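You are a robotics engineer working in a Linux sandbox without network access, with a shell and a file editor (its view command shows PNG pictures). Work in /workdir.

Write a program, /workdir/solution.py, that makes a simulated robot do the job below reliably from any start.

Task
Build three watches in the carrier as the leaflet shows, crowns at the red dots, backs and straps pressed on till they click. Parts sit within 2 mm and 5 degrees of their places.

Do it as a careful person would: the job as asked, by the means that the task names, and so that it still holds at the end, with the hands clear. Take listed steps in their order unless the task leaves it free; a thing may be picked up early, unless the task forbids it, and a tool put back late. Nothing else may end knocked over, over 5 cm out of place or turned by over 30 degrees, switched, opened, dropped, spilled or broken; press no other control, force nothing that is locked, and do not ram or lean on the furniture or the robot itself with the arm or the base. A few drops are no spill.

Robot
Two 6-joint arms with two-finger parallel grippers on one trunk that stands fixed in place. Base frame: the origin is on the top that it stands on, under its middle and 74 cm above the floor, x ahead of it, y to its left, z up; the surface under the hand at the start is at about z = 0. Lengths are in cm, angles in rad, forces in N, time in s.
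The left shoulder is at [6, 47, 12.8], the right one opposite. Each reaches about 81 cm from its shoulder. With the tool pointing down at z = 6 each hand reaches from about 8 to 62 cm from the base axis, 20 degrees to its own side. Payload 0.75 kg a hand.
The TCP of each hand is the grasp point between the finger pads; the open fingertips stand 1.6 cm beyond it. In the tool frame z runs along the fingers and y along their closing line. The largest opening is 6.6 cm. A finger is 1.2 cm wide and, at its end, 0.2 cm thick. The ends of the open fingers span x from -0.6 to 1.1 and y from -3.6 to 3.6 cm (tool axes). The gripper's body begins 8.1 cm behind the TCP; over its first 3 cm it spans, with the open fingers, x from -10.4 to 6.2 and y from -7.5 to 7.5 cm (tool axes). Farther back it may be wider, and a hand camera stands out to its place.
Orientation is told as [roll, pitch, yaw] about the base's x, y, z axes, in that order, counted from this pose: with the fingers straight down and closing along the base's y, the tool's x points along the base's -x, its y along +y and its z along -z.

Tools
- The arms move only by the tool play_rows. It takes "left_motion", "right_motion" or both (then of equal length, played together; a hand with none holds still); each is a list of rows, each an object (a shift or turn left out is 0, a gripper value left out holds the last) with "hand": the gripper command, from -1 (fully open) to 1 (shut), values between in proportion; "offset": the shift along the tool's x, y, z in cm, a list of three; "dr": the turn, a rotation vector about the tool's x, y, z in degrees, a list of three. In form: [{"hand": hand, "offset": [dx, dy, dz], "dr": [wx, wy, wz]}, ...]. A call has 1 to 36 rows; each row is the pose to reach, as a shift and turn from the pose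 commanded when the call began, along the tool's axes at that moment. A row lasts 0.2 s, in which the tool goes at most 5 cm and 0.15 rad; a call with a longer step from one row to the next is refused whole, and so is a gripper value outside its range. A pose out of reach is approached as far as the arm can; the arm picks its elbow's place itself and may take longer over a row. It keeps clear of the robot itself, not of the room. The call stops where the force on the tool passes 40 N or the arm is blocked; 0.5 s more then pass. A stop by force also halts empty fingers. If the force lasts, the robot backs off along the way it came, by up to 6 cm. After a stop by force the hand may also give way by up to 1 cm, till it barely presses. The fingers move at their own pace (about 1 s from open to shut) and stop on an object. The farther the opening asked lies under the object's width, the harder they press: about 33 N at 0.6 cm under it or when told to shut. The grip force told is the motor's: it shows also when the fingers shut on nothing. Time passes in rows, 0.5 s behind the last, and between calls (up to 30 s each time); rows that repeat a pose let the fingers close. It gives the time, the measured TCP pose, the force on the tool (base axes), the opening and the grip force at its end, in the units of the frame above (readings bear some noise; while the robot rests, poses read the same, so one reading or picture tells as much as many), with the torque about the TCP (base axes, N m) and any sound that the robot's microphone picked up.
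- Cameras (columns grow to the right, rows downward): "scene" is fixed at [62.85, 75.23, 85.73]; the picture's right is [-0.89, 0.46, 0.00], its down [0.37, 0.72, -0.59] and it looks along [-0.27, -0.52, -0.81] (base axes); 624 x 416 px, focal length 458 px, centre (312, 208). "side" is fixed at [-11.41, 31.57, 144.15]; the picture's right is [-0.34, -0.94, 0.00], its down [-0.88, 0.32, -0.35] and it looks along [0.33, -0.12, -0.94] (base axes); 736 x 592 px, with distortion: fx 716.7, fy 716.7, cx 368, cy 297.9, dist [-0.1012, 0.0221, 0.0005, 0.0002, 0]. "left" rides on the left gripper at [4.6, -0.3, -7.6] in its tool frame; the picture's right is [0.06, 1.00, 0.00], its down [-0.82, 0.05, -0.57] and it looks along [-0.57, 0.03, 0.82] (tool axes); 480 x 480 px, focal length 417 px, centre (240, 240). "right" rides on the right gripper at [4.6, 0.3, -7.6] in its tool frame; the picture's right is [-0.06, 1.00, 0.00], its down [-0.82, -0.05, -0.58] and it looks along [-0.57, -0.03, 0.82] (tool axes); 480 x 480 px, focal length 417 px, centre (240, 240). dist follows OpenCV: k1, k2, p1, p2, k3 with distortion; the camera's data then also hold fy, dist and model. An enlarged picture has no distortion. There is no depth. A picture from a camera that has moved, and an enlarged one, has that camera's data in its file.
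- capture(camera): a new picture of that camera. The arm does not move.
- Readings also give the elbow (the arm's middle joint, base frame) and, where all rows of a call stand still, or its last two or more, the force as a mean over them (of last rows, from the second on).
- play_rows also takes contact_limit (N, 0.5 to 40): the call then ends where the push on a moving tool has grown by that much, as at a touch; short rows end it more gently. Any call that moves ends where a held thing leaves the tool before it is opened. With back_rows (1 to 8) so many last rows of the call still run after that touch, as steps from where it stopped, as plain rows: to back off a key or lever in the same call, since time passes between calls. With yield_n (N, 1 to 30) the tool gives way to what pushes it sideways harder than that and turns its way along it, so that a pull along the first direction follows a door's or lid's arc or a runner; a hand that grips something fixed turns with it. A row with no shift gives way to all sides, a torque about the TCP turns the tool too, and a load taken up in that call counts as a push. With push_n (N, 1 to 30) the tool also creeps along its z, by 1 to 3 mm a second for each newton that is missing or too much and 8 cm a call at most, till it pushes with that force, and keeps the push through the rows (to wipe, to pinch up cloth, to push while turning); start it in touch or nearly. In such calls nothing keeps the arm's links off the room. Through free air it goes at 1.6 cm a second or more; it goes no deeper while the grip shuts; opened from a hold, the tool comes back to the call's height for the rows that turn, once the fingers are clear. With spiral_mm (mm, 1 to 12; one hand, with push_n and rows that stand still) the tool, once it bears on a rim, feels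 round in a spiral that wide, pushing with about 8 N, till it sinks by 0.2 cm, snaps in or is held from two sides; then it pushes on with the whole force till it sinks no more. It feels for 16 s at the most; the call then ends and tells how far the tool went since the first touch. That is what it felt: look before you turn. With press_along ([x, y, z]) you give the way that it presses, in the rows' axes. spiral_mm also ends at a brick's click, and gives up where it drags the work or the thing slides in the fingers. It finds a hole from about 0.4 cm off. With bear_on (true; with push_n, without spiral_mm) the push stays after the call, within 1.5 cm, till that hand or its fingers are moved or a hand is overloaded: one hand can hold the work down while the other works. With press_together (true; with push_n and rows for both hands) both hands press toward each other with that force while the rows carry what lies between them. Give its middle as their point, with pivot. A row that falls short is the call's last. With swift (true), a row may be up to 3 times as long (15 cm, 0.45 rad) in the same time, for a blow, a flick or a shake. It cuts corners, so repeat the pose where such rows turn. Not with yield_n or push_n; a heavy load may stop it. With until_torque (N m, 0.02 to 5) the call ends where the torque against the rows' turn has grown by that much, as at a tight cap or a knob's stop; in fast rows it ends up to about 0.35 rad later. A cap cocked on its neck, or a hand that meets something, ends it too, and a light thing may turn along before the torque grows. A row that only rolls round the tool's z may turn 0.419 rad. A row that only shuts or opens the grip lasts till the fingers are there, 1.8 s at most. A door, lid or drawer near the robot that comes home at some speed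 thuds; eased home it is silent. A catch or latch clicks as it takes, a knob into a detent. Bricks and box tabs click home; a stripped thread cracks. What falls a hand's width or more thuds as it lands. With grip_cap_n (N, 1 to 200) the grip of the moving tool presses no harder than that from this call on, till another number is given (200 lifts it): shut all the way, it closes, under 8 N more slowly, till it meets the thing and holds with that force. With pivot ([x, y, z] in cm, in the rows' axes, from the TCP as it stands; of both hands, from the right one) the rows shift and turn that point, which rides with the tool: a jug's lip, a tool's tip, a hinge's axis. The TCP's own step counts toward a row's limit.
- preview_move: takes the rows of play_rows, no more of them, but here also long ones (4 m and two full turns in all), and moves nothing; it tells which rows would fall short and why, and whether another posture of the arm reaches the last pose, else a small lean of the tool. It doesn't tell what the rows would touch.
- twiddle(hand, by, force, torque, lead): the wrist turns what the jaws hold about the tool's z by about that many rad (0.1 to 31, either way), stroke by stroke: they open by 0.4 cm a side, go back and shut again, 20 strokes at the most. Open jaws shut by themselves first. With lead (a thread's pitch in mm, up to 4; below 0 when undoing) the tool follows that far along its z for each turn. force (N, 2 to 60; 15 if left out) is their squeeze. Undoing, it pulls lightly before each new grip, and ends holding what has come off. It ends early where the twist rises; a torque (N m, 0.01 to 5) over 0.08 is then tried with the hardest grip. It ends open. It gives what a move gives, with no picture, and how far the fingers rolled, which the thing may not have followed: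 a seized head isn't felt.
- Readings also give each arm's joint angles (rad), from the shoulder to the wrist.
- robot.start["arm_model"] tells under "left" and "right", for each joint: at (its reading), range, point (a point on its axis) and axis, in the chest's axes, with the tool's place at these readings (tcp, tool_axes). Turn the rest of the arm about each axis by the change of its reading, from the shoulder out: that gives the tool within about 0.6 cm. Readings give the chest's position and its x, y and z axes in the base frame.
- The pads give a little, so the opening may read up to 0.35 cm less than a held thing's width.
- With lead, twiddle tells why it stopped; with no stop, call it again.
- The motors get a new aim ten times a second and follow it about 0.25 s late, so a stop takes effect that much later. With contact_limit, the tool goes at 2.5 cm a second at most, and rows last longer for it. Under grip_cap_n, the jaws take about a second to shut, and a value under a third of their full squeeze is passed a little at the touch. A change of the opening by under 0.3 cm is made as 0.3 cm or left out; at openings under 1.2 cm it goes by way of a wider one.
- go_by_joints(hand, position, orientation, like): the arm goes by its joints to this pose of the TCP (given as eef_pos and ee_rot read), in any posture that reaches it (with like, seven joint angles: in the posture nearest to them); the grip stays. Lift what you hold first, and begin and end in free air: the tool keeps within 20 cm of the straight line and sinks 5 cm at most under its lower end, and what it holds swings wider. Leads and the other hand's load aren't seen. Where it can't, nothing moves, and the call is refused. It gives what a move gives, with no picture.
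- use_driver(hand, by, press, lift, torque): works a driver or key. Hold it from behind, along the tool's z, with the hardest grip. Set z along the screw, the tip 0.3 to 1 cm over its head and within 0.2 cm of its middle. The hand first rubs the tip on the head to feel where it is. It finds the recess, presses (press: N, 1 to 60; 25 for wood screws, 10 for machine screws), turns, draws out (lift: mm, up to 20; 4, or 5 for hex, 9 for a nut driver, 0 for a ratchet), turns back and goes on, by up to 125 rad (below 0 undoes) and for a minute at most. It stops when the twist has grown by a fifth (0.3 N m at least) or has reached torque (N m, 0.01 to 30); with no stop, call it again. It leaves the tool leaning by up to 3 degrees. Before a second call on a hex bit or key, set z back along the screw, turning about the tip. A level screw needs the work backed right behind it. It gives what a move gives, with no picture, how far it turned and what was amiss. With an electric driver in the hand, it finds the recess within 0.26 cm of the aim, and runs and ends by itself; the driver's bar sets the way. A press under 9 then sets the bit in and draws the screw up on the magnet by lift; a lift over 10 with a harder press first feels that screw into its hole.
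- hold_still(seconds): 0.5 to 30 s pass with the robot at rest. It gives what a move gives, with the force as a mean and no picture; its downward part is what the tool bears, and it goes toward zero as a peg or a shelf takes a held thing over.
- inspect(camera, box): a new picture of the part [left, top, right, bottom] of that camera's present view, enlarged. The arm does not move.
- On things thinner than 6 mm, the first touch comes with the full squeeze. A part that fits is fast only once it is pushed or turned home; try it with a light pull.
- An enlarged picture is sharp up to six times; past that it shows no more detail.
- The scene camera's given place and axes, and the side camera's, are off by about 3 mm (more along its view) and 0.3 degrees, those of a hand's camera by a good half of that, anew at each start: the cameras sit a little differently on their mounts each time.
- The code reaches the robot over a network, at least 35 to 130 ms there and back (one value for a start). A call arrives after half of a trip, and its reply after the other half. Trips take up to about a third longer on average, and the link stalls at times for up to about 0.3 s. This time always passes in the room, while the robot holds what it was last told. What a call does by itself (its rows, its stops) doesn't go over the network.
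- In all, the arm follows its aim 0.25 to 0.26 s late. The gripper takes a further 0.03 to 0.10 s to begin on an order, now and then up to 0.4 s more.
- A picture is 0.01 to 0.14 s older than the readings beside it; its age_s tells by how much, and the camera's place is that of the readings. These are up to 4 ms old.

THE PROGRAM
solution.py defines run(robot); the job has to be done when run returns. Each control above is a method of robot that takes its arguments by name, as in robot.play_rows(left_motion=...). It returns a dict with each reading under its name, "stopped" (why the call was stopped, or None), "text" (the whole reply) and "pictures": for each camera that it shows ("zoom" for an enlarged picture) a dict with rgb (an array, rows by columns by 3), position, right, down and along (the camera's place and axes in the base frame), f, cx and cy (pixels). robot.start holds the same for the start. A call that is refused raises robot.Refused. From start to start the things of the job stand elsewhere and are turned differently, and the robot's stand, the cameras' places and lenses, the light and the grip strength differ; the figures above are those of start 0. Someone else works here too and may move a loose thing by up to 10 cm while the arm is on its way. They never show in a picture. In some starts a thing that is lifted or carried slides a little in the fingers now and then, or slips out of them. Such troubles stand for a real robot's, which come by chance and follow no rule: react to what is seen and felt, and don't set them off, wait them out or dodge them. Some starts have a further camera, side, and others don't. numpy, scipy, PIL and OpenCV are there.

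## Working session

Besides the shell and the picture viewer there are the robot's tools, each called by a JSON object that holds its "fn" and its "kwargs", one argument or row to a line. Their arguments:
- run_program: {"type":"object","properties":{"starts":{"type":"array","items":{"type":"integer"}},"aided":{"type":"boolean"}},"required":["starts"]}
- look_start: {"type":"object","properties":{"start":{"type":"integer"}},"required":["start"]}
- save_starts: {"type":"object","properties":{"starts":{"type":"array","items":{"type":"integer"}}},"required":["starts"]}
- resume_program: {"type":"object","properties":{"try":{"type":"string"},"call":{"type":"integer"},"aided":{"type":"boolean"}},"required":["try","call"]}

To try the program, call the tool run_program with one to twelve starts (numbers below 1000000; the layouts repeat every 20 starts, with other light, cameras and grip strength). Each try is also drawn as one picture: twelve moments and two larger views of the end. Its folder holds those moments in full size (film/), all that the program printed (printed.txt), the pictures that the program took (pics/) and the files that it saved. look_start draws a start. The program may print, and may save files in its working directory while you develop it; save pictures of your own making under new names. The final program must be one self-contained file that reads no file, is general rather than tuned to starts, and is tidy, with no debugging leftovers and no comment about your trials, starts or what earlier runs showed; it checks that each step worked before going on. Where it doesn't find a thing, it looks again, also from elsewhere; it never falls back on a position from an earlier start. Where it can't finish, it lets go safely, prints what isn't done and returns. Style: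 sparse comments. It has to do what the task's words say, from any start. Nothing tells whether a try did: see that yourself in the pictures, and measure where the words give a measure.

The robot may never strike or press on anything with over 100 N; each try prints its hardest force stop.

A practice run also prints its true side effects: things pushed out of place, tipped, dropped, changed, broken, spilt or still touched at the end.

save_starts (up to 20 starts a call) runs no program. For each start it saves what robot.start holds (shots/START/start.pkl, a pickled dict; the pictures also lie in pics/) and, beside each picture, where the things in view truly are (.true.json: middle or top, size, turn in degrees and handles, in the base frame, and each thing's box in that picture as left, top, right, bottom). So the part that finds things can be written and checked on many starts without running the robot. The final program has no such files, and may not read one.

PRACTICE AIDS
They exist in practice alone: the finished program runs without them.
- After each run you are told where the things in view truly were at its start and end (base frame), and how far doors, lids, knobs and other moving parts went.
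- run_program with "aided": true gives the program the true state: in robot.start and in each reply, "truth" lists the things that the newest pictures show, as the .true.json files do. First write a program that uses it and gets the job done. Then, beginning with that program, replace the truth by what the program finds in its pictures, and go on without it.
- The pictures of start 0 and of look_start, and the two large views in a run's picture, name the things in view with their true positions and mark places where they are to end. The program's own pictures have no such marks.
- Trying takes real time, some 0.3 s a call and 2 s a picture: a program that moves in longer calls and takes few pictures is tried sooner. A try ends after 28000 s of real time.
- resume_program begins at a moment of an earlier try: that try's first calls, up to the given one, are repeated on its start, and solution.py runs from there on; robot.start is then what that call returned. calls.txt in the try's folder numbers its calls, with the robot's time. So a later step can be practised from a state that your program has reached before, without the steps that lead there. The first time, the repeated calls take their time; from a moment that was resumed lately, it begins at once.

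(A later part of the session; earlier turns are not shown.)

```bash
cd /workdir && cat src/e_arm.py
```

```text
OPEN = 6.6
STIFFNESS = np.array([215, 215, 215, 27, 27, 27.0])


class Trouble(Exception):
    """A step did not work."""


def lifted(T, height):
    return pose((0, 0, height)) @ T


def upright(x, y, z, yaw=0.0):
    return flat(x, y, z, yaw) @ pose(R=DOWN)


def leaning(hand, degrees):
    return hand @ pose(R=turn([0, -np.radians(degrees), 0]))


def heading_of(hand):
    return np.arctan2(-hand[0, 1], hand[1, 1])


class Arm:
    """One arm. Its hand pose is that of the point between the fingertips, levelled by what its camera has seen."""

    def __init__(self, robot, side, sounds):
        self.robot, self.side, self.sounds = robot, side, sounds
        self.sign = 1 if side == 'left' else -1
        self.chain = Chain(robot.start, side)
        self.levels, self.carriers, self.mounts = [], [], []
        self.trim = np.zeros((2, 6))
        self.sent = self.held = self.grasp = self.width = None
        self.parked = False
        self.take(robot.start)
        self.socket = inv(Picture(robot.start['pictures'][side]).told) @ self.read
        self.mount = self.socket @ TIP

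    def listen(self, reply):
        heard = ' '.join(re.findall('heard:.*', reply.get('text', '')))
        self.sounds.update(re.findall('snap|pop', heard.replace('click', 'snap')))
        return reply

    def take(self, reply):
        self.reply = self.listen(reply)
        self.opening, self.squeeze = reply[self.side + '_opening'], reply[self.side + '_grip_force']
        self.note(read_pose(reply, self.side), np.array(reply[self.side + '_joint angles'])[JOINTS])
        return reply

    def note(self, read, joints):
        q = self.chain.solve(read, joints)
        self.read, self.q = read, joints if q is None else q

    # The readings are off by a tilt that changes slowly from place to place.

    def level(self, at):
        if not self.levels:
            return np.eye(3)
        known = np.array(self.levels)
        weight = 1 / (((known[:, :2] - at[:2]) ** 2).sum(1) + 1) ** 2
        return turn([*(weight @ known[:, 2:] / weight.sum()), 0])

    def learn(self, pic, M):
        """Level the hand by a thing that lies flat, at M in the picture; gives the thing's pose."""
        tip = self.read @ TIP
        up = (tip @ inv(self.mount) @ M)[:3, 2]
        self.levels = [k for k in self.levels if norm(k[:2] - tip[:2, 3]) > 5]
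        self.levels.append(np.r_[tip[:2, 3], np.arcsin([up[1], -up[0]])])
        pic.eye = self.hand @ inv(self.mount)
        T = pic.eye @ M
        return flat(*T[:3, 3], yaw_of(T))

    @property
    def hand(self):
        tip = self.read @ TIP
        return pose(tip[:3, 3], self.level(tip[:3, 3]) @ tip[:3, :3])

    def reading_for(self, hand):
        return pose(hand[:3, 3], self.level(hand[:3, 3]).T @ hand[:3, :3]) @ inv(TIP)

    def carrier(self, near=None):
        """The carrier's pose as this arm saw it from the nearest place, and rather lately than before."""
        at = (self.hand if near is None else near)[:3, 3]
        return min(self.carriers, key=lambda k: norm(k[0] - at) - 3 * (k is self.carriers[-1]))[1]

    def note_carrier(self, T):
        at = self.hand[:3, 3]
        self.carriers = [k for k in self.carriers if norm(k[0] - at) > 5] + [(at, T)]

    def span(self, T):
        return norm((T[:3, 3] - self.chain.shoulder)[:2])

    def joints_for(self, hand):
        """The joint angles for a hand pose, with the wrist rolled the least from where it is; None if there are none."""
        goal = self.reading_for(hand)
        out = goal[:3, 3] - self.chain.shoulder
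        base = -self.sign * np.arctan2(out[1], out[0])
        bend = np.interp(self.span(goal), [15, 35, 50, 58], [0, 1, 2, 3])
        seed = [base, 0.4 * bend - 0.4, 2.5 - 0.6 * bend, 0, 1.0 + 0.2 * bend,
                wrap(base + self.sign * yaw_of(goal @ pose(R=DOWN)))]
        q = self.chain.solve(goal, seed)
        if q is None:
            return None
        q[5] = wrap(q[5])
        return q if (q > self.chain.limits[:, 0] + 0.03).all() and (q < self.chain.limits[:, 1] - 0.03).all() else None

    def friction(self, q):
        """How far each joint's aim must lead it to slide it down and to slide it up."""
        r = self.span(self.chain.forward(q)[0])
        down = [-2.5, np.interp(r, [20, 33, 45, 57], [-19, -33, -41, -51]), -14, -2, -4, -3]
        up = [3, np.interp(r, [20, 33, 45, 57], [3, -2, -5, -8]), 2, 3, 3, 3]
        return np.array([down, up]) * 1e-3 + self.trim

    def anchor(self):
        """Make the commanded pose a known one; the hand is in free air."""
        goal = lifted(self.read, 1.0)
        self.take(self.robot.go_by_joints(
            hand=self.side, position=goal[:3, 3].tolist(), like=list(self.reply[self.side + '_joint angles']),
            orientation=Rotation.from_matrix(goal[:3, :3] @ DOWN).as_euler('xyz').tolist()))
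        self.sent = goal

    def play(self, aims, opening=None, **options):
        """Play rows through the joint aims."""
        rows, last = [], self.sent
        for T in (self.chain.forward(q)[0] for q in aims):
            step = apart(last, T)
            count = int(max(norm(step[:3]) / 4.8, norm(step[3:]) / 0.145)) + 1
            for k in range(1, count + 1):
                rows.append(pose(last[:3, 3] + step[:3] * k / count, turn(step[3:] * k / count) @ last[:3, :3]))
            last = T
        for k in range(0, len(rows), 36):
            motion = [step_of(inv(self.sent) @ T) for T in rows[k:k + 36]]
            self.sent = rows[k:k + 36][-1]
            self.send(motion, opening, **options)
            if self.reply['stopped']:
                self.sent = None
                break
        return self.reply

    def send(self, steps, opening=None, **options):
        rows = [{'offset': [float(v) for v in s[:3]], 'dr': np.degrees(s[3:]).tolist()} for s in steps]
        if opening is not None:
            rows[0]['hand'] = float(np.clip(1 - opening / 3.3, -1, 1))
        return self.take(self.robot.play_rows(**{self.side + '_motion': rows}, **options))

    def fingers(self, opening, **options):
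        self.send([np.zeros(6)] * 2, opening, **options)

    def follow(self, path, opening=None):
        """Run through the joint angles of path, with the aims led against sag and friction."""
        path = np.vstack([self.q, path])
        lead = np.clip(np.diff(path, axis=0) / 3e-4, -1, 1)
        bands = np.array([self.friction(q) for q in path[1:]])
        aims = path[1:] + bands.mean(1) + lead * (bands[:, 1] - bands[:, 0]) / 2
        self.play([aims[0] - path[1] + path[0], *aims, aims[-1], path[-1] + bands[-1].mean(0)], opening)
        if self.sent is None:
            raise Trouble('the %s arm was stopped: %s' % (self.side, self.reply['stopped']))
        return lead[-1]

    def travel(self, goal, floor, opening=None):
        """Go up, across and down to the hand pose goal; floor gives the least height over a place."""
        end = self.joints_for(goal)
        if end is None:
            raise Trouble('the %s arm cannot reach %s' % (self.side, np.round(goal[:3, 3])))
        if self.sent is None:
            self.anchor()
        self.parked = False
        here, there = self.read[:3, 3], self.reading_for(goal)[:3, 3]
        start, shift = self.hand[:3, 3], goal[:3, 3] - self.hand[:3, 3]

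        def lack(s):
            return max(0, floor(start[:2] + s * shift[:2]) - start[2] - s * shift[2])

        up, down = lack(0), lack(1)
        count = int(max(norm(there - here) / 3.0, abs(end[5] - self.q[5]) / 0.1)) + 3
        across = (1 - np.cos(np.linspace(0, np.pi, count + 1)[1:])) / 4 + np.linspace(0, 0.5, count + 1)[1:]
        plan = [(0, up * s) for s in np.linspace(0, 1, int(np.ceil(up / 2.5)) + 1)[1:]]
        plan += [(s, lack(s)) for s in across]
        plan += [(1, down * s) for s in np.linspace(1, 0, int(np.ceil(down / 2)) + 1)[1:]]
        path, keep = [], min(self.span(self.read), self.span(goal), 22)
        for s, rise in plan:
            q = self.q + s * (end - self.q)
            T = pose(here + s * (there - here) + [0, 0, rise], self.chain.forward(q)[0][:3, :3])
            out = (T[:3, 3] - self.chain.shoulder) * [1, 1, 0]
            T[:3, 3] += unit(out) * max(0, keep - norm(out))
            found = self.chain.solve(T, q)
            path.append(np.clip(q if found is None else found, *(self.chain.limits + [0.02, -0.02]).T))
        self.follow(path, opening)
        if norm(self.hand[:3, 3] - goal[:3, 3]) > 2.5:
            self.sent = None
            raise Trouble('the %s arm fell short' % self.side)

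    def step(self, goal, learn=True):
        """One straight move to the hand pose goal. The elbow, which is coarse, is spared where a slight lean will do."""
        target = self.reading_for(goal)
        T, J = self.chain.forward(self.q)
        miss = apart(self.read @ TIP, target @ TIP)
        J[:3] += np.cross(J[3:].T, T[:3, :3] @ TIP[:3, 3]).T
        use, weight = [0, 1, 4, 5], np.array([1, 1, 1, 0.3, 0.3, 4])
        change = np.zeros(6)
        change[use] = np.linalg.lstsq(J[:, use] * weight[:, None], miss * weight, rcond=None)[0]
        if norm(miss[:3]) > 0.6 or norm((J @ change - miss)[3:]) > 0.016:
            q = self.chain.solve(target, self.q)
            if q is None:
                raise Trouble('the %s arm cannot reach' % self.side)
            change = q - self.q
        change *= np.abs(change) * np.maximum(norm(J[:3], axis=0), 3) > [0.02, 0.04, 0.02, 0.02, 0.02, 0.02]
        count = int(max(norm(miss[:3]) / 1.0, norm(miss[3:]) / 0.06)) + 1
        end = self.q + change
        lead = self.follow([self.q + change * k / count for k in range(1, count + 1)])
        if learn:
            short = np.clip(end - self.q, -0.005, 0.005)
            self.trim += short * np.where(np.outer([-1, 1], lead) > 0, 0.25, 0.06 * (lead != 0))
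            self.trim = np.clip(self.trim, -0.008, 0.008)

    def settle(self, goal, across=0.15, height=0.2, tries=3, learn=True):
        for k in range(tries + 1):
            miss = apart(self.hand, goal)
            if norm(miss[:2]) < across and abs(miss[2]) < height and norm(miss[3:]) < 0.02:
                return True
            if k < tries:
                self.step(goal, learn)
        return False

    def press(self, point, forces, sway=0.0, drag=(0, 0, 0), pinch=False):
        """Press straight down at a point of the hand, with each force in turn until it clicks. Under the first force
        the wrist may drag the point aside and add a sideways push that goes round, or the fingers may close a little."""
        T, J = self.chain.forward(self.q)
        J = self.level(self.hand[:3, 3]) @ (J[:3] + np.cross(J[3:].T, T[:3, :3] @ apply(TIP, point)).T)
        give, loose = 0.01 * J / STIFFNESS, np.array([1, 0, 0, 1, 1, 0])
        band = self.friction(self.q)
        rest = self.q + band.mean(0)
        slide = rest + [0, np.ptp(band[:, 1]) / 2, 0, 0, 0, 0]
        shift = np.linalg.pinv(J[:2] * loose) @ drag[:2]
        angles = np.arange(16 if sway else 0) * np.pi / 4
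        circle = sway * np.c_[np.cos(angles), np.sin(angles)] @ give[:2] * loose
        circle += np.minimum(angles / np.pi, 1)[:, None] * shift
        last = 0
        for force in forces:
            ramp = [slide - give[2] * f for f in (*np.arange(last, force, 3), force)]
            if last:
                self.play([*ramp, ramp[-1], ramp[-1]], self.opening - 0.32 if pinch and last == forces[0] else None)
            else:
                self.play([*ramp, *(ramp[-1] + circle), ramp[-1] + shift, ramp[-1] + shift])
                rest, slide = rest + shift, slide + shift
            last = force
            if self.sounds or self.sent is None or self.reply[self.side + '_contact_force'][2] > 36:
                break
        if self.sent is not None:
            self.play([rest - give[2] * last * s for s in (0.75, 0.5, 0.25, 0, 0)])

    def look(self):
        pic = Picture(self.listen(self.robot.capture(camera=self.side))['pictures'][self.side])
        self.note(pic.told @ self.socket, self.q)
        if len(self.mounts) < 3 and self.opening > 6.4:
            told = self.socket @ TIP
            found = max((fit(pic, finger_shape(OPEN), told @ pose((0, 0, z)), [0.3] * 3 + [0.003] * 3, slide=25,
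                             reach=16, fingers=True) for z in (-0.3, 0.3)), key=lambda f: f.count)
            if found.share > 0.75:
                self.mounts.append(step_of(inv(told) @ found.M))
                self.mount = told @ step_pose(np.median(self.mounts, 0))
        pic.eye = self.hand @ inv(self.mount)
        pic.blocked = [(finger_shape(self.opening, 8), self.mount)]
        return pic

    def enlarge(self, pic, at, size):
        """An enlarged picture, size cm wide, round the point at of pic's camera."""
        half = int(np.clip(size / 2 * pic.f / at[2], 42, 200))
        u, v = np.clip(np.round(pic.project(at)), half, pic.size - half).astype(int).tolist()
        reply = self.listen(self.robot.inspect(camera=self.side, box=[u - half, v - half, u + half, v + half]))
        zoom = Picture(reply['pictures']['zoom'])
        zoom.eye, zoom.blocked = pic.eye, pic.blocked
        return zoom
```

```bash
cd /workdir && grep -n "seen.*holed" runs/061_start142/log.txt | cut -c1-200 | head -20; echo; grep -n "seen.*holed" runs/061_start149/log.txt | cut -c1-200 | head -30; echo;  grep -n "seen.*holed" runs/061_start144/log.txt | cut -c1-200 | head -20
```

```text
775:[1119 c789]  seen p294 holed [-0.01 -0.03  0.2 ] [-1.1 -0.1 -0.9] True
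817:[1177 c825]  seen p306 holed [ 11.97 -14.44  -0.7 ] [-1.4 -0.2 -0.9] away
845:[1214 c848]  seen p313 holed [ 0.01 -0.18  0.43] [-1.7  0.5  0.1] False
893:[1264 c875]  seen p322 holed [-0.02 -0.24  0.6 ] [-2.3  0.3  0. ] False
928:[1306 c910]  seen p333 holed [ 0.02 -0.25  0.47] [-1.8 -0.1  0.2] False
961:[1341 c939]  seen p343 holed [ 0.01 -0.01  0.5 ] [-1.9  0.3  0.1] False
988:[1367 c960]  seen p350 holed [-0.02 -0.18  0.43] [-1.8  0.7 -0.7] False
1017:[1397 c984]  seen p358 holed [-0.01 -0.25  0.48] [-1.9  0.9 -0.9] False
1048:[1428 c1010]  seen p367 holed [ 0.03 -0.23  0.46] [-1.8  0.3 -1.4] False
1079:[1459 c1036]  seen p376 holed [-0.01 -0.02  0.49] [-1.9  0.6  0.8] False
1106:[1485 c1057]  seen p383 holed [-0.   -0.24  0.49] [-1.9  0.3 -0.6] False
1133:[1514 c1080]  seen p390 holed [ 0.02 -0.21  0.47] [-1.8  0.6 -0.9] False
1162:[1549 c1108]  seen p398 holed [-0.01 -0.03  0.48] [-1.9  0.5  0.8] False
1189:[1574 c1128]  seen p405 holed [ 0.06 -0.03  0.36] [-1.1  0.2 -0. ] True
1234:[1645 c1179]  seen p420 holed [ 0.03 -0.05  0.21] [-1.1  0.2 -0.2] True

827:[1096 c793]  seen p295 holed [-0.04 -0.12  0.27] [-1.1 -0.2 -1.1] True
867:[1153 c827]  seen p306 holed [ 12.22 -14.12  -0.82] [-1.2 -0.1  0.9] away
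897:[1190 c851]  seen p314 holed [-0.02  0.29 -0.12] [-0.7 -1.7 -1.1] False
926:[1217 c874]  seen p322 holed [-0.03  0.26 -0.16] [-0.6 -2.3 -0.9] False
953:[1242 c894]  seen p329 holed [-0.01  0.32 -0.2 ] [-0.4 -0.3  0.3] False
994:[1280 c929]  seen p342 holed [-0.01  0.28 -0.23] [-0.4 -1.2 -0.5] False
1023:[1307 c952]  seen p350 holed [ 0.03  0.3  -0.18] [-0.5 -1.5 -0.8] False
1056:[1339 c980]  seen p360 holed [ 0.    0.28 -0.18] [-0.4 -1.1 -1. ] False
1087:[1372 c1008]  seen p369 holed [-0.03  0.29 -0.19] [-0.5 -1.7 -0.3] False
1116:[1401 c1032]  seen p377 holed [ 0.02  0.28 -0.18] [-0.3 -0.3  0.5] False
1187:[1450 c1073]  seen p391 holed [-0.01  0.31 -0.18] [-0.4 -1.1  1.5] False
1216:[1478 c1097]  seen p399 holed [ 0.02  0.27 -0.18] [-0.3 -1.5  0.1] False
1249:[1512 c1127]  seen p409 holed [ 0.    0.34 -0.19] [-0.6 -1.5  0.3] False
1278:[1540 c1151]  seen p417 holed [-0.01  0.26 -0.19] [-0.3 -0.7 -0.4] False
1305:[1564 c1171]  seen p424 holed [ 0.02  0.31 -0.19] [-0.4 -0.4  0.3] False
1361:[1610 c1213]  seen p440 holed [ 0.01  0.25 -0.17] [-0.6 -1.7 -0.6] False
1390:[1637 c1236]  seen p448 holed [-0.02  0.3  -0.2 ] [-0.5 -1.6 -0.2] False
1417:[1675 c1263]  seen p457 holed [ 0.02 -0.19  0.29] [-1.3 -0.3  0.8] True
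1485:[1774 c1317]  seen p473 holed [-0.02  0.3  -0.2 ] [-0.2 -1.7  0.2] False
1512:[1800 c1338]  seen p480 holed [ 0.01  0.3  -0.17] [-0.6 -0.6  0.8] False
1545:[1831 c1365]  seen p490 holed [-0.01  0.28 -0.21] [-0.4 -2.  -0.4] False
1576:[1862 c1392]  seen p499 holed [-0.01  0.32 -0.18] [-0.5 -2.2 -0.3] False
1607:[1893 c1418]  seen p508 holed [ 0.02  0.21 -0.07] [-0.6  0.5  0.3] True

1010:[1287 c925]  seen p346 holed [-0.01 -0.09  0.23] [-1.  0. -0.] True
1059:[1346 c962]  seen p358 holed [  4.09 -14.15  -0.88] [-1.4  0.5  0.7] away
1087:[1382 c985]  seen p365 holed [ 0.03  0.26 -0.2 ] [ 0.  -0.4 -1.1] False
1116:[1413 c1010]  seen p373 holed [-0.03  0.28 -0.2 ] [-0.   0.6 -0.3] False
1152:[1443 c1034]  seen p381 holed [-0.01  0.33 -0.22] [-0.  -0.2  0.1] False
1199:[1487 c1070]  seen p393 holed [ 0.01  0.3  -0.21] [-0.1  0.7  0.3] False
1228:[1518 c1095]  seen p401 holed [-0.   0.3 -0.2] [-0.1  0.8  0.9] False
1257:[1551 c1121]  seen p409 holed [-0.01  0.33 -0.22] [-0.   0.2  0.2] False
1288:[1584 c1147]  seen p418 holed [ 0.01  0.34 -0.23] [-0.   0.1  0.2] False
1317:[1616 c1173]  seen p426 holed [ 0.    0.35 -0.23] [-0.   0.1  0.2] False
1355:[1649 c1199]  seen p435 holed [ 0.01  0.08 -0.18] [-1.3 -0.4  0.4] True
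1397:[1711 c1240]  seen p447 holed [ 0.01 -0.1   0.25] [-1.  -0.4  0.5] True
```

```bash
cd /workdir && sed -n 868,955p runs/061_start149/log.txt | cut -c1-170
```

```text
[1153 c827]     fit p306 holed share 0.80 n 198 err 0.61 moved [-0.   -0.01 -0.  ] [-0.1  0.  -0. ]
[1153 c827]  put [  4. -12.]
[1164 c830]     fit p307 carrier share 0.96 n 219 err 0.38 moved [-0.12  0.02 -0.03] [ 0.1 -0.   0. ]
[1164 c830]     fit p307 carrier share 0.97 n 216 err 0.39 moved [-0.  0. -0.] [ 0. -0. -0.]
[1164 c830]     fit p307 holed share 0.94 n 274 err 0.79 moved [ 0.01 -0.02  0.  ] [-0.  -0.  -0.3]
[1166 c831]    fingers 3.20 -> 3.26 0.1 [24.95 -4.39  4.13  0.3 ]
[1168 c833]     fit p308 carrier share 0.98 n 128 err 0.38 moved [ 0.07  0.01 -0.02] [ 0.  -0.1 -0.1]
[1168 c833]     fit p308 holed share 0.75 n 215 err 0.52 moved [ 0. -0. -0.] [-0.  -0.   0.2]
[1168 c833]   servo True p308 [ 0.    0.06 -0.09] [ 0.3  0.1 -0.2] r 55
[1170 c835]     fit p309 carrier share 0.97 n 124 err 0.39 moved [-0.02  0.   -0.01] [ 0.1 -0.1 -0.1]
[1170 c835]     fit p309 holed share 0.71 n 201 err 0.59 moved [-0.04  0.01  0.  ] [-0.   0.   0.1]
[1170 c835]   servo True p309 [-0.12 -0.09 -0.04] [ 0.2  0.2 -0.3] r 55
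[1172 c836]    fingers 0.00 -> 2.14 9.3 [24.79 -4.34  1.09 -0.11]
[1174 c837]  picked holed strap of the black watch left heading 90 lean 6 opening 2.14 8.8 [-0.12 -0.   -0.03] [ 0.  -0.2  0. ]
[1177 c839]     fit p310 carrier share 0.97 n 127 err 0.31 moved [0.1  0.11 0.  ] [ 0.5 -0.   0. ]
[1177 c839]     fit p310 holed share 0.93 n 221 err 0.51 moved [ 0.02 -0.08  0.07] [-0.6  0.   0.4]
[1177 c839]     fit p310 carrier share 0.98 n 133 err 0.36 moved [ 0.    0.01 -0.  ] [0.  0.  0.1]
[1180 c842]     fit p311 holed share 0.89 n 177 err 0.51 moved [ 0.01 -0.02  0.03] [-0.1  0.   0.1]
[1180 c842]     fit p311 carrier share 0.97 n 132 err 0.29 moved [ 0.02 -0.03  0.03] [ 0.  -0.2 -0.2]
[1182 c844]     fit p312 holed share 0.91 n 188 err 0.49 moved [-0.   -0.01  0.01] [-0.1 -0.  -0. ]
[1182 c844]     fit p312 carrier share 1.00 n 136 err 0.25 moved [ 0.02  0.02 -0.01] [-0. -0. -0.]
[1182 c844]   servo True p312 [-0.03  0.01 -0.02] [0.6 0.2 0.1] r 52
[1185 c847]     fit p313 holed share 0.82 n 159 err 0.51 moved [-0.    0.01 -0.02] [-0.1 -0.  -0.1]
[1185 c847]     fit p313 carrier share 0.98 n 142 err 0.24 moved [ 0.   -0.01  0.03] [-0.  -0.1 -0. ]
[1185 c847]   servo True p313 [-0.01 -0.08 -0.04] [ 0.1  0.2 -0.4] r 52
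[1186 c848]    fingers 2.94 -> 2.93 0.1 [39.22  7.66  2.15 -1.77]
[1190 c851]     fit p314 carrier share 0.84 n 218 err 0.40 moved [-0.01 -0.   -0.02] [0.2 0.1 0.1]
[1190 c851]     fit p314 watch share 0.88 n 35 err 0.36 moved [ 0.04 -0.02 -0.  ] [-0.  -0.   0.2]
[1190 c851]     fit p314 holed share 0.95 n 167 err 0.38 moved [-0.07  0.28 -0.24] [-0.5 -1.7 -0.5]
[1190 c851]  seen p314 holed [-0.02  0.29 -0.12] [-0.7 -1.7 -1.1] False
[1190 c851]  put seat
[1193 c853]     fit p315 carrier share 0.90 n 169 err 0.43 moved [-0.06  0.06 -0.11] [-0.2  0.4  0.3]
[1193 c853]     fit p315 carrier share 0.91 n 170 err 0.43 moved [ 0. -0. -0.] [ 0.  0. -0.]
[1193 c853]     fit p315 holed share 0.95 n 224 err 0.62 moved [ 0.05 -0.1   0.  ] [ 0.  -0.   0.1]
[1195 c854]    fingers 3.20 -> 3.31 0.1 [39.54  7.67  4.91 -1.76]
[1198 c857]     fit p316 carrier share 0.98 n 161 err 0.30 moved [-0.02 -0.    0.  ] [ 0.2 -0.4 -0.2]
[1198 c857]     fit p316 holed share 0.90 n 213 err 0.58 moved [-0.    0.03  0.01] [0.1 0.  0.2]
[1200 c859]     fit p317 carrier share 0.98 n 158 err 0.32 moved [-0.   -0.01  0.02] [ 0. -0. -0.]
[1200 c859]     fit p317 holed share 0.87 n 205 err 0.61 moved [ 0.01 -0.02  0.01] [0.1 0.  0. ]
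[1200 c859]   servo True p317 [ 0.04 -0.04  0.06] [0.7 0.5 0.3] r 52
[1202 c861]     fit p318 carrier share 0.99 n 159 err 0.32 moved [-0.02 -0.02  0.  ] [ 0.  -0.1 -0.1]
[1202 c861]     fit p318 holed share 0.87 n 205 err 0.61 moved [-0.01  0.02  0.01] [-0.  0.  0.]
[1202 c861]   servo True p318 [ 0.03 -0.05  0.01] [-0.  -0.2  0.4] r 52
[1204 c862]    fingers 0.00 -> 2.16 8.1 [39.53  7.68  1.74 -0.9 ]
[1205 c863]  picked holed strap of the black watch left heading 90 lean 0 opening 2.16 8.0 [ 0.03 -0.   -0.12] [0.  0.2 0. ]
[1207 c865]     fit p319 carrier share 0.96 n 123 err 0.29 moved [ 0.02  0.03 -0.02] [-0.   0.3  0.2]
[1207 c865]     fit p319 holed share 0.84 n 190 err 0.43 moved [-0.01 -0.06  0.01] [ 0.2  0.1 -1.1]
[1207 c865]     fit p319 carrier share 0.96 n 127 err 0.35 moved [-0. -0.  0.] [-0. -0. -0.]
[1209 c867]     fit p320 holed share 0.87 n 181 err 0.49 moved [-0.01 -0.05  0.07] [-0.2 -0.  -0. ]
[1209 c867]     fit p320 carrier share 0.98 n 139 err 0.28 moved [0.01 0.01 0.01] [ 0.  -0.1 -0.1]
[1209 c867]   servo True p320 [-0.07  0.01  0.05] [0.1 0.1 0.1] r 52
[1212 c870]     fit p321 holed share 0.88 n 172 err 0.53 moved [-0.   -0.02  0.05] [-0.3 -0.   0.1]
[1212 c870]     fit p321 carrier share 0.97 n 141 err 0.26 moved [-0.02 -0.02  0.04] [ 0.  -0.2 -0.1]
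[1212 c870]   servo True p321 [ 0.01 -0.01  0.07] [ 0.6  0.5 -0.1] r 52
[1214 c871]    fingers 2.96 -> 2.95 0.1 [39.43  7.76  2.07  0.29]
[1217 c874]     fit p322 carrier share 0.82 n 218 err 0.56 moved [ 0.    0.03 -0.04] [0.1 0.2 0.1]
[1217 c874]     fit p322 watch share 0.96 n 44 err 0.27 moved [-0.06 -0.02 -0.  ] [ 0.  -0.   0.4]
[1217 c874]     fit p322 holed share 0.96 n 183 err 0.44 moved [-0.11  0.23 -0.28] [-0.  -2.9 -0.4]
[1217 c874]  seen p322 holed [-0.03  0.26 -0.16] [-0.6 -2.3 -0.9] False
[1217 c874]  put seat
[1220 c876]     fit p323 carrier share 0.87 n 162 err 0.56 moved [0.03 0.02 0.  ] [-0.   0.   0.1]
[1220 c876]     fit p323 carrier share 0.87 n 162 err 0.55 moved [-0. -0. -0.] [ 0.  0. -0.]
[1220 c876]     fit p323 holed share 0.97 n 224 err 0.59 moved [ 0.07 -0.08  0.01] [-0.   0.   0.3]
[1223 c877]    fingers 3.20 -> 3.14 0.1 [39.62  7.89  4.93 -1.07]
[1224 c879]     fit p324 carrier share 0.97 n 157 err 0.29 moved [-0.05 -0.05 -0.03] [ 0.1 -0.2 -0.2]
[1224 c879]     fit p324 holed share 0.91 n 204 err 0.59 moved [-0.02  0.05  0.  ] [ 0.1 -0.   0. ]
[1224 c879]   servo True p324 [-0.06 -0.08  0.03] [0.2 0.  0.2] r 52
[1226 c881]     fit p325 carrier share 0.99 n 156 err 0.26 moved [-0.01 -0.    0.01] [ 0. -0. -0.]
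[1226 c881]     fit p325 holed share 0.85 n 189 err 0.52 moved [-0.02  0.02 -0.  ] [ 0.  -0.  -0.1]
[1226 c881]   servo True p325 [ 0.08 -0.14  0.01] [-0.  -0.1  0.5] r 52
[1228 c882]    fingers 0.00 -> 2.14 9.4 [39.56  7.73  1.68 -0.5 ]
[1230 c883]  picked holed strap of the black watch left heading 90 lean 0 opening 2.14 8.6 [ 0.08 -0.   -0.11] [0.  0.2 0. ]
[1232 c885]     fit p326 carrier share 1.00 n 123 err 0.36 moved [ 0.04  0.04 -0.  ] [0.  0.3 0.2]
[1232 c885]     fit p326 holed share 0.84 n 200 err 0.52 moved [ 0.02 -0.07  0.03] [ 0.4  0.  -0. ]
[1232 c885]     fit p326 carrier share 1.00 n 118 err 0.27 moved [ 0.  0. -0.] [-0.  0.  0.]
[1234 c887]     fit p327 holed share 0.88 n 185 err 0.47 moved [-0.   -0.05  0.06] [-0.1  0.   0. ]
[1234 c887]     fit p327 carrier share 0.96 n 129 err 0.25 moved [-0.02  0.    0.02] [ 0.1 -0.2 -0.1]
[1234 c887]   servo True p327 [-0.01 -0.05  0.16] [0.2 0.  0.1] r 52
[1237 c890]     fit p328 holed share 0.90 n 172 err 0.41 moved [-0.   -0.03  0.07] [-0.3 -0.  -0. ]
[1237 c890]     fit p328 carrier share 0.97 n 132 err 0.25 moved [ 0.   -0.02 -0.02] [-0. -0.  0.]
[1237 c890]   servo True p328 [0.01 0.06 0.1 ] [0.6 0.6 0.1] r 51
[1238 c891]    fingers 2.94 -> 2.93 0.1 [39.52  7.94  2.08  0.  ]
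[1242 c894]     fit p329 carrier share 0.89 n 240 err 0.55 moved [-0.02  0.03  0.01] [ 0.1  0.2 -0. ]
[1242 c894]     fit p329 watch share 0.93 n 50 err 0.25 moved [-0.01 -0.01 -0.  ] [ 0.  -0.   0.2]
[1242 c894]     fit p329 holed share 0.98 n 187 err 0.45 moved [ 0.04  0.3  -0.31] [ 0.1 -0.9  0.4]
[1242 c894]  seen p329 holed [-0.01  0.32 -0.2 ] [-0.4 -0.3  0.3] False
[1242 c894]  put seat
[1245 c896]     fit p330 carrier share 0.93 n 168 err 0.37 moved [ 0.03 -0.02  0.  ] [-0.1  0.2  0.1]
```

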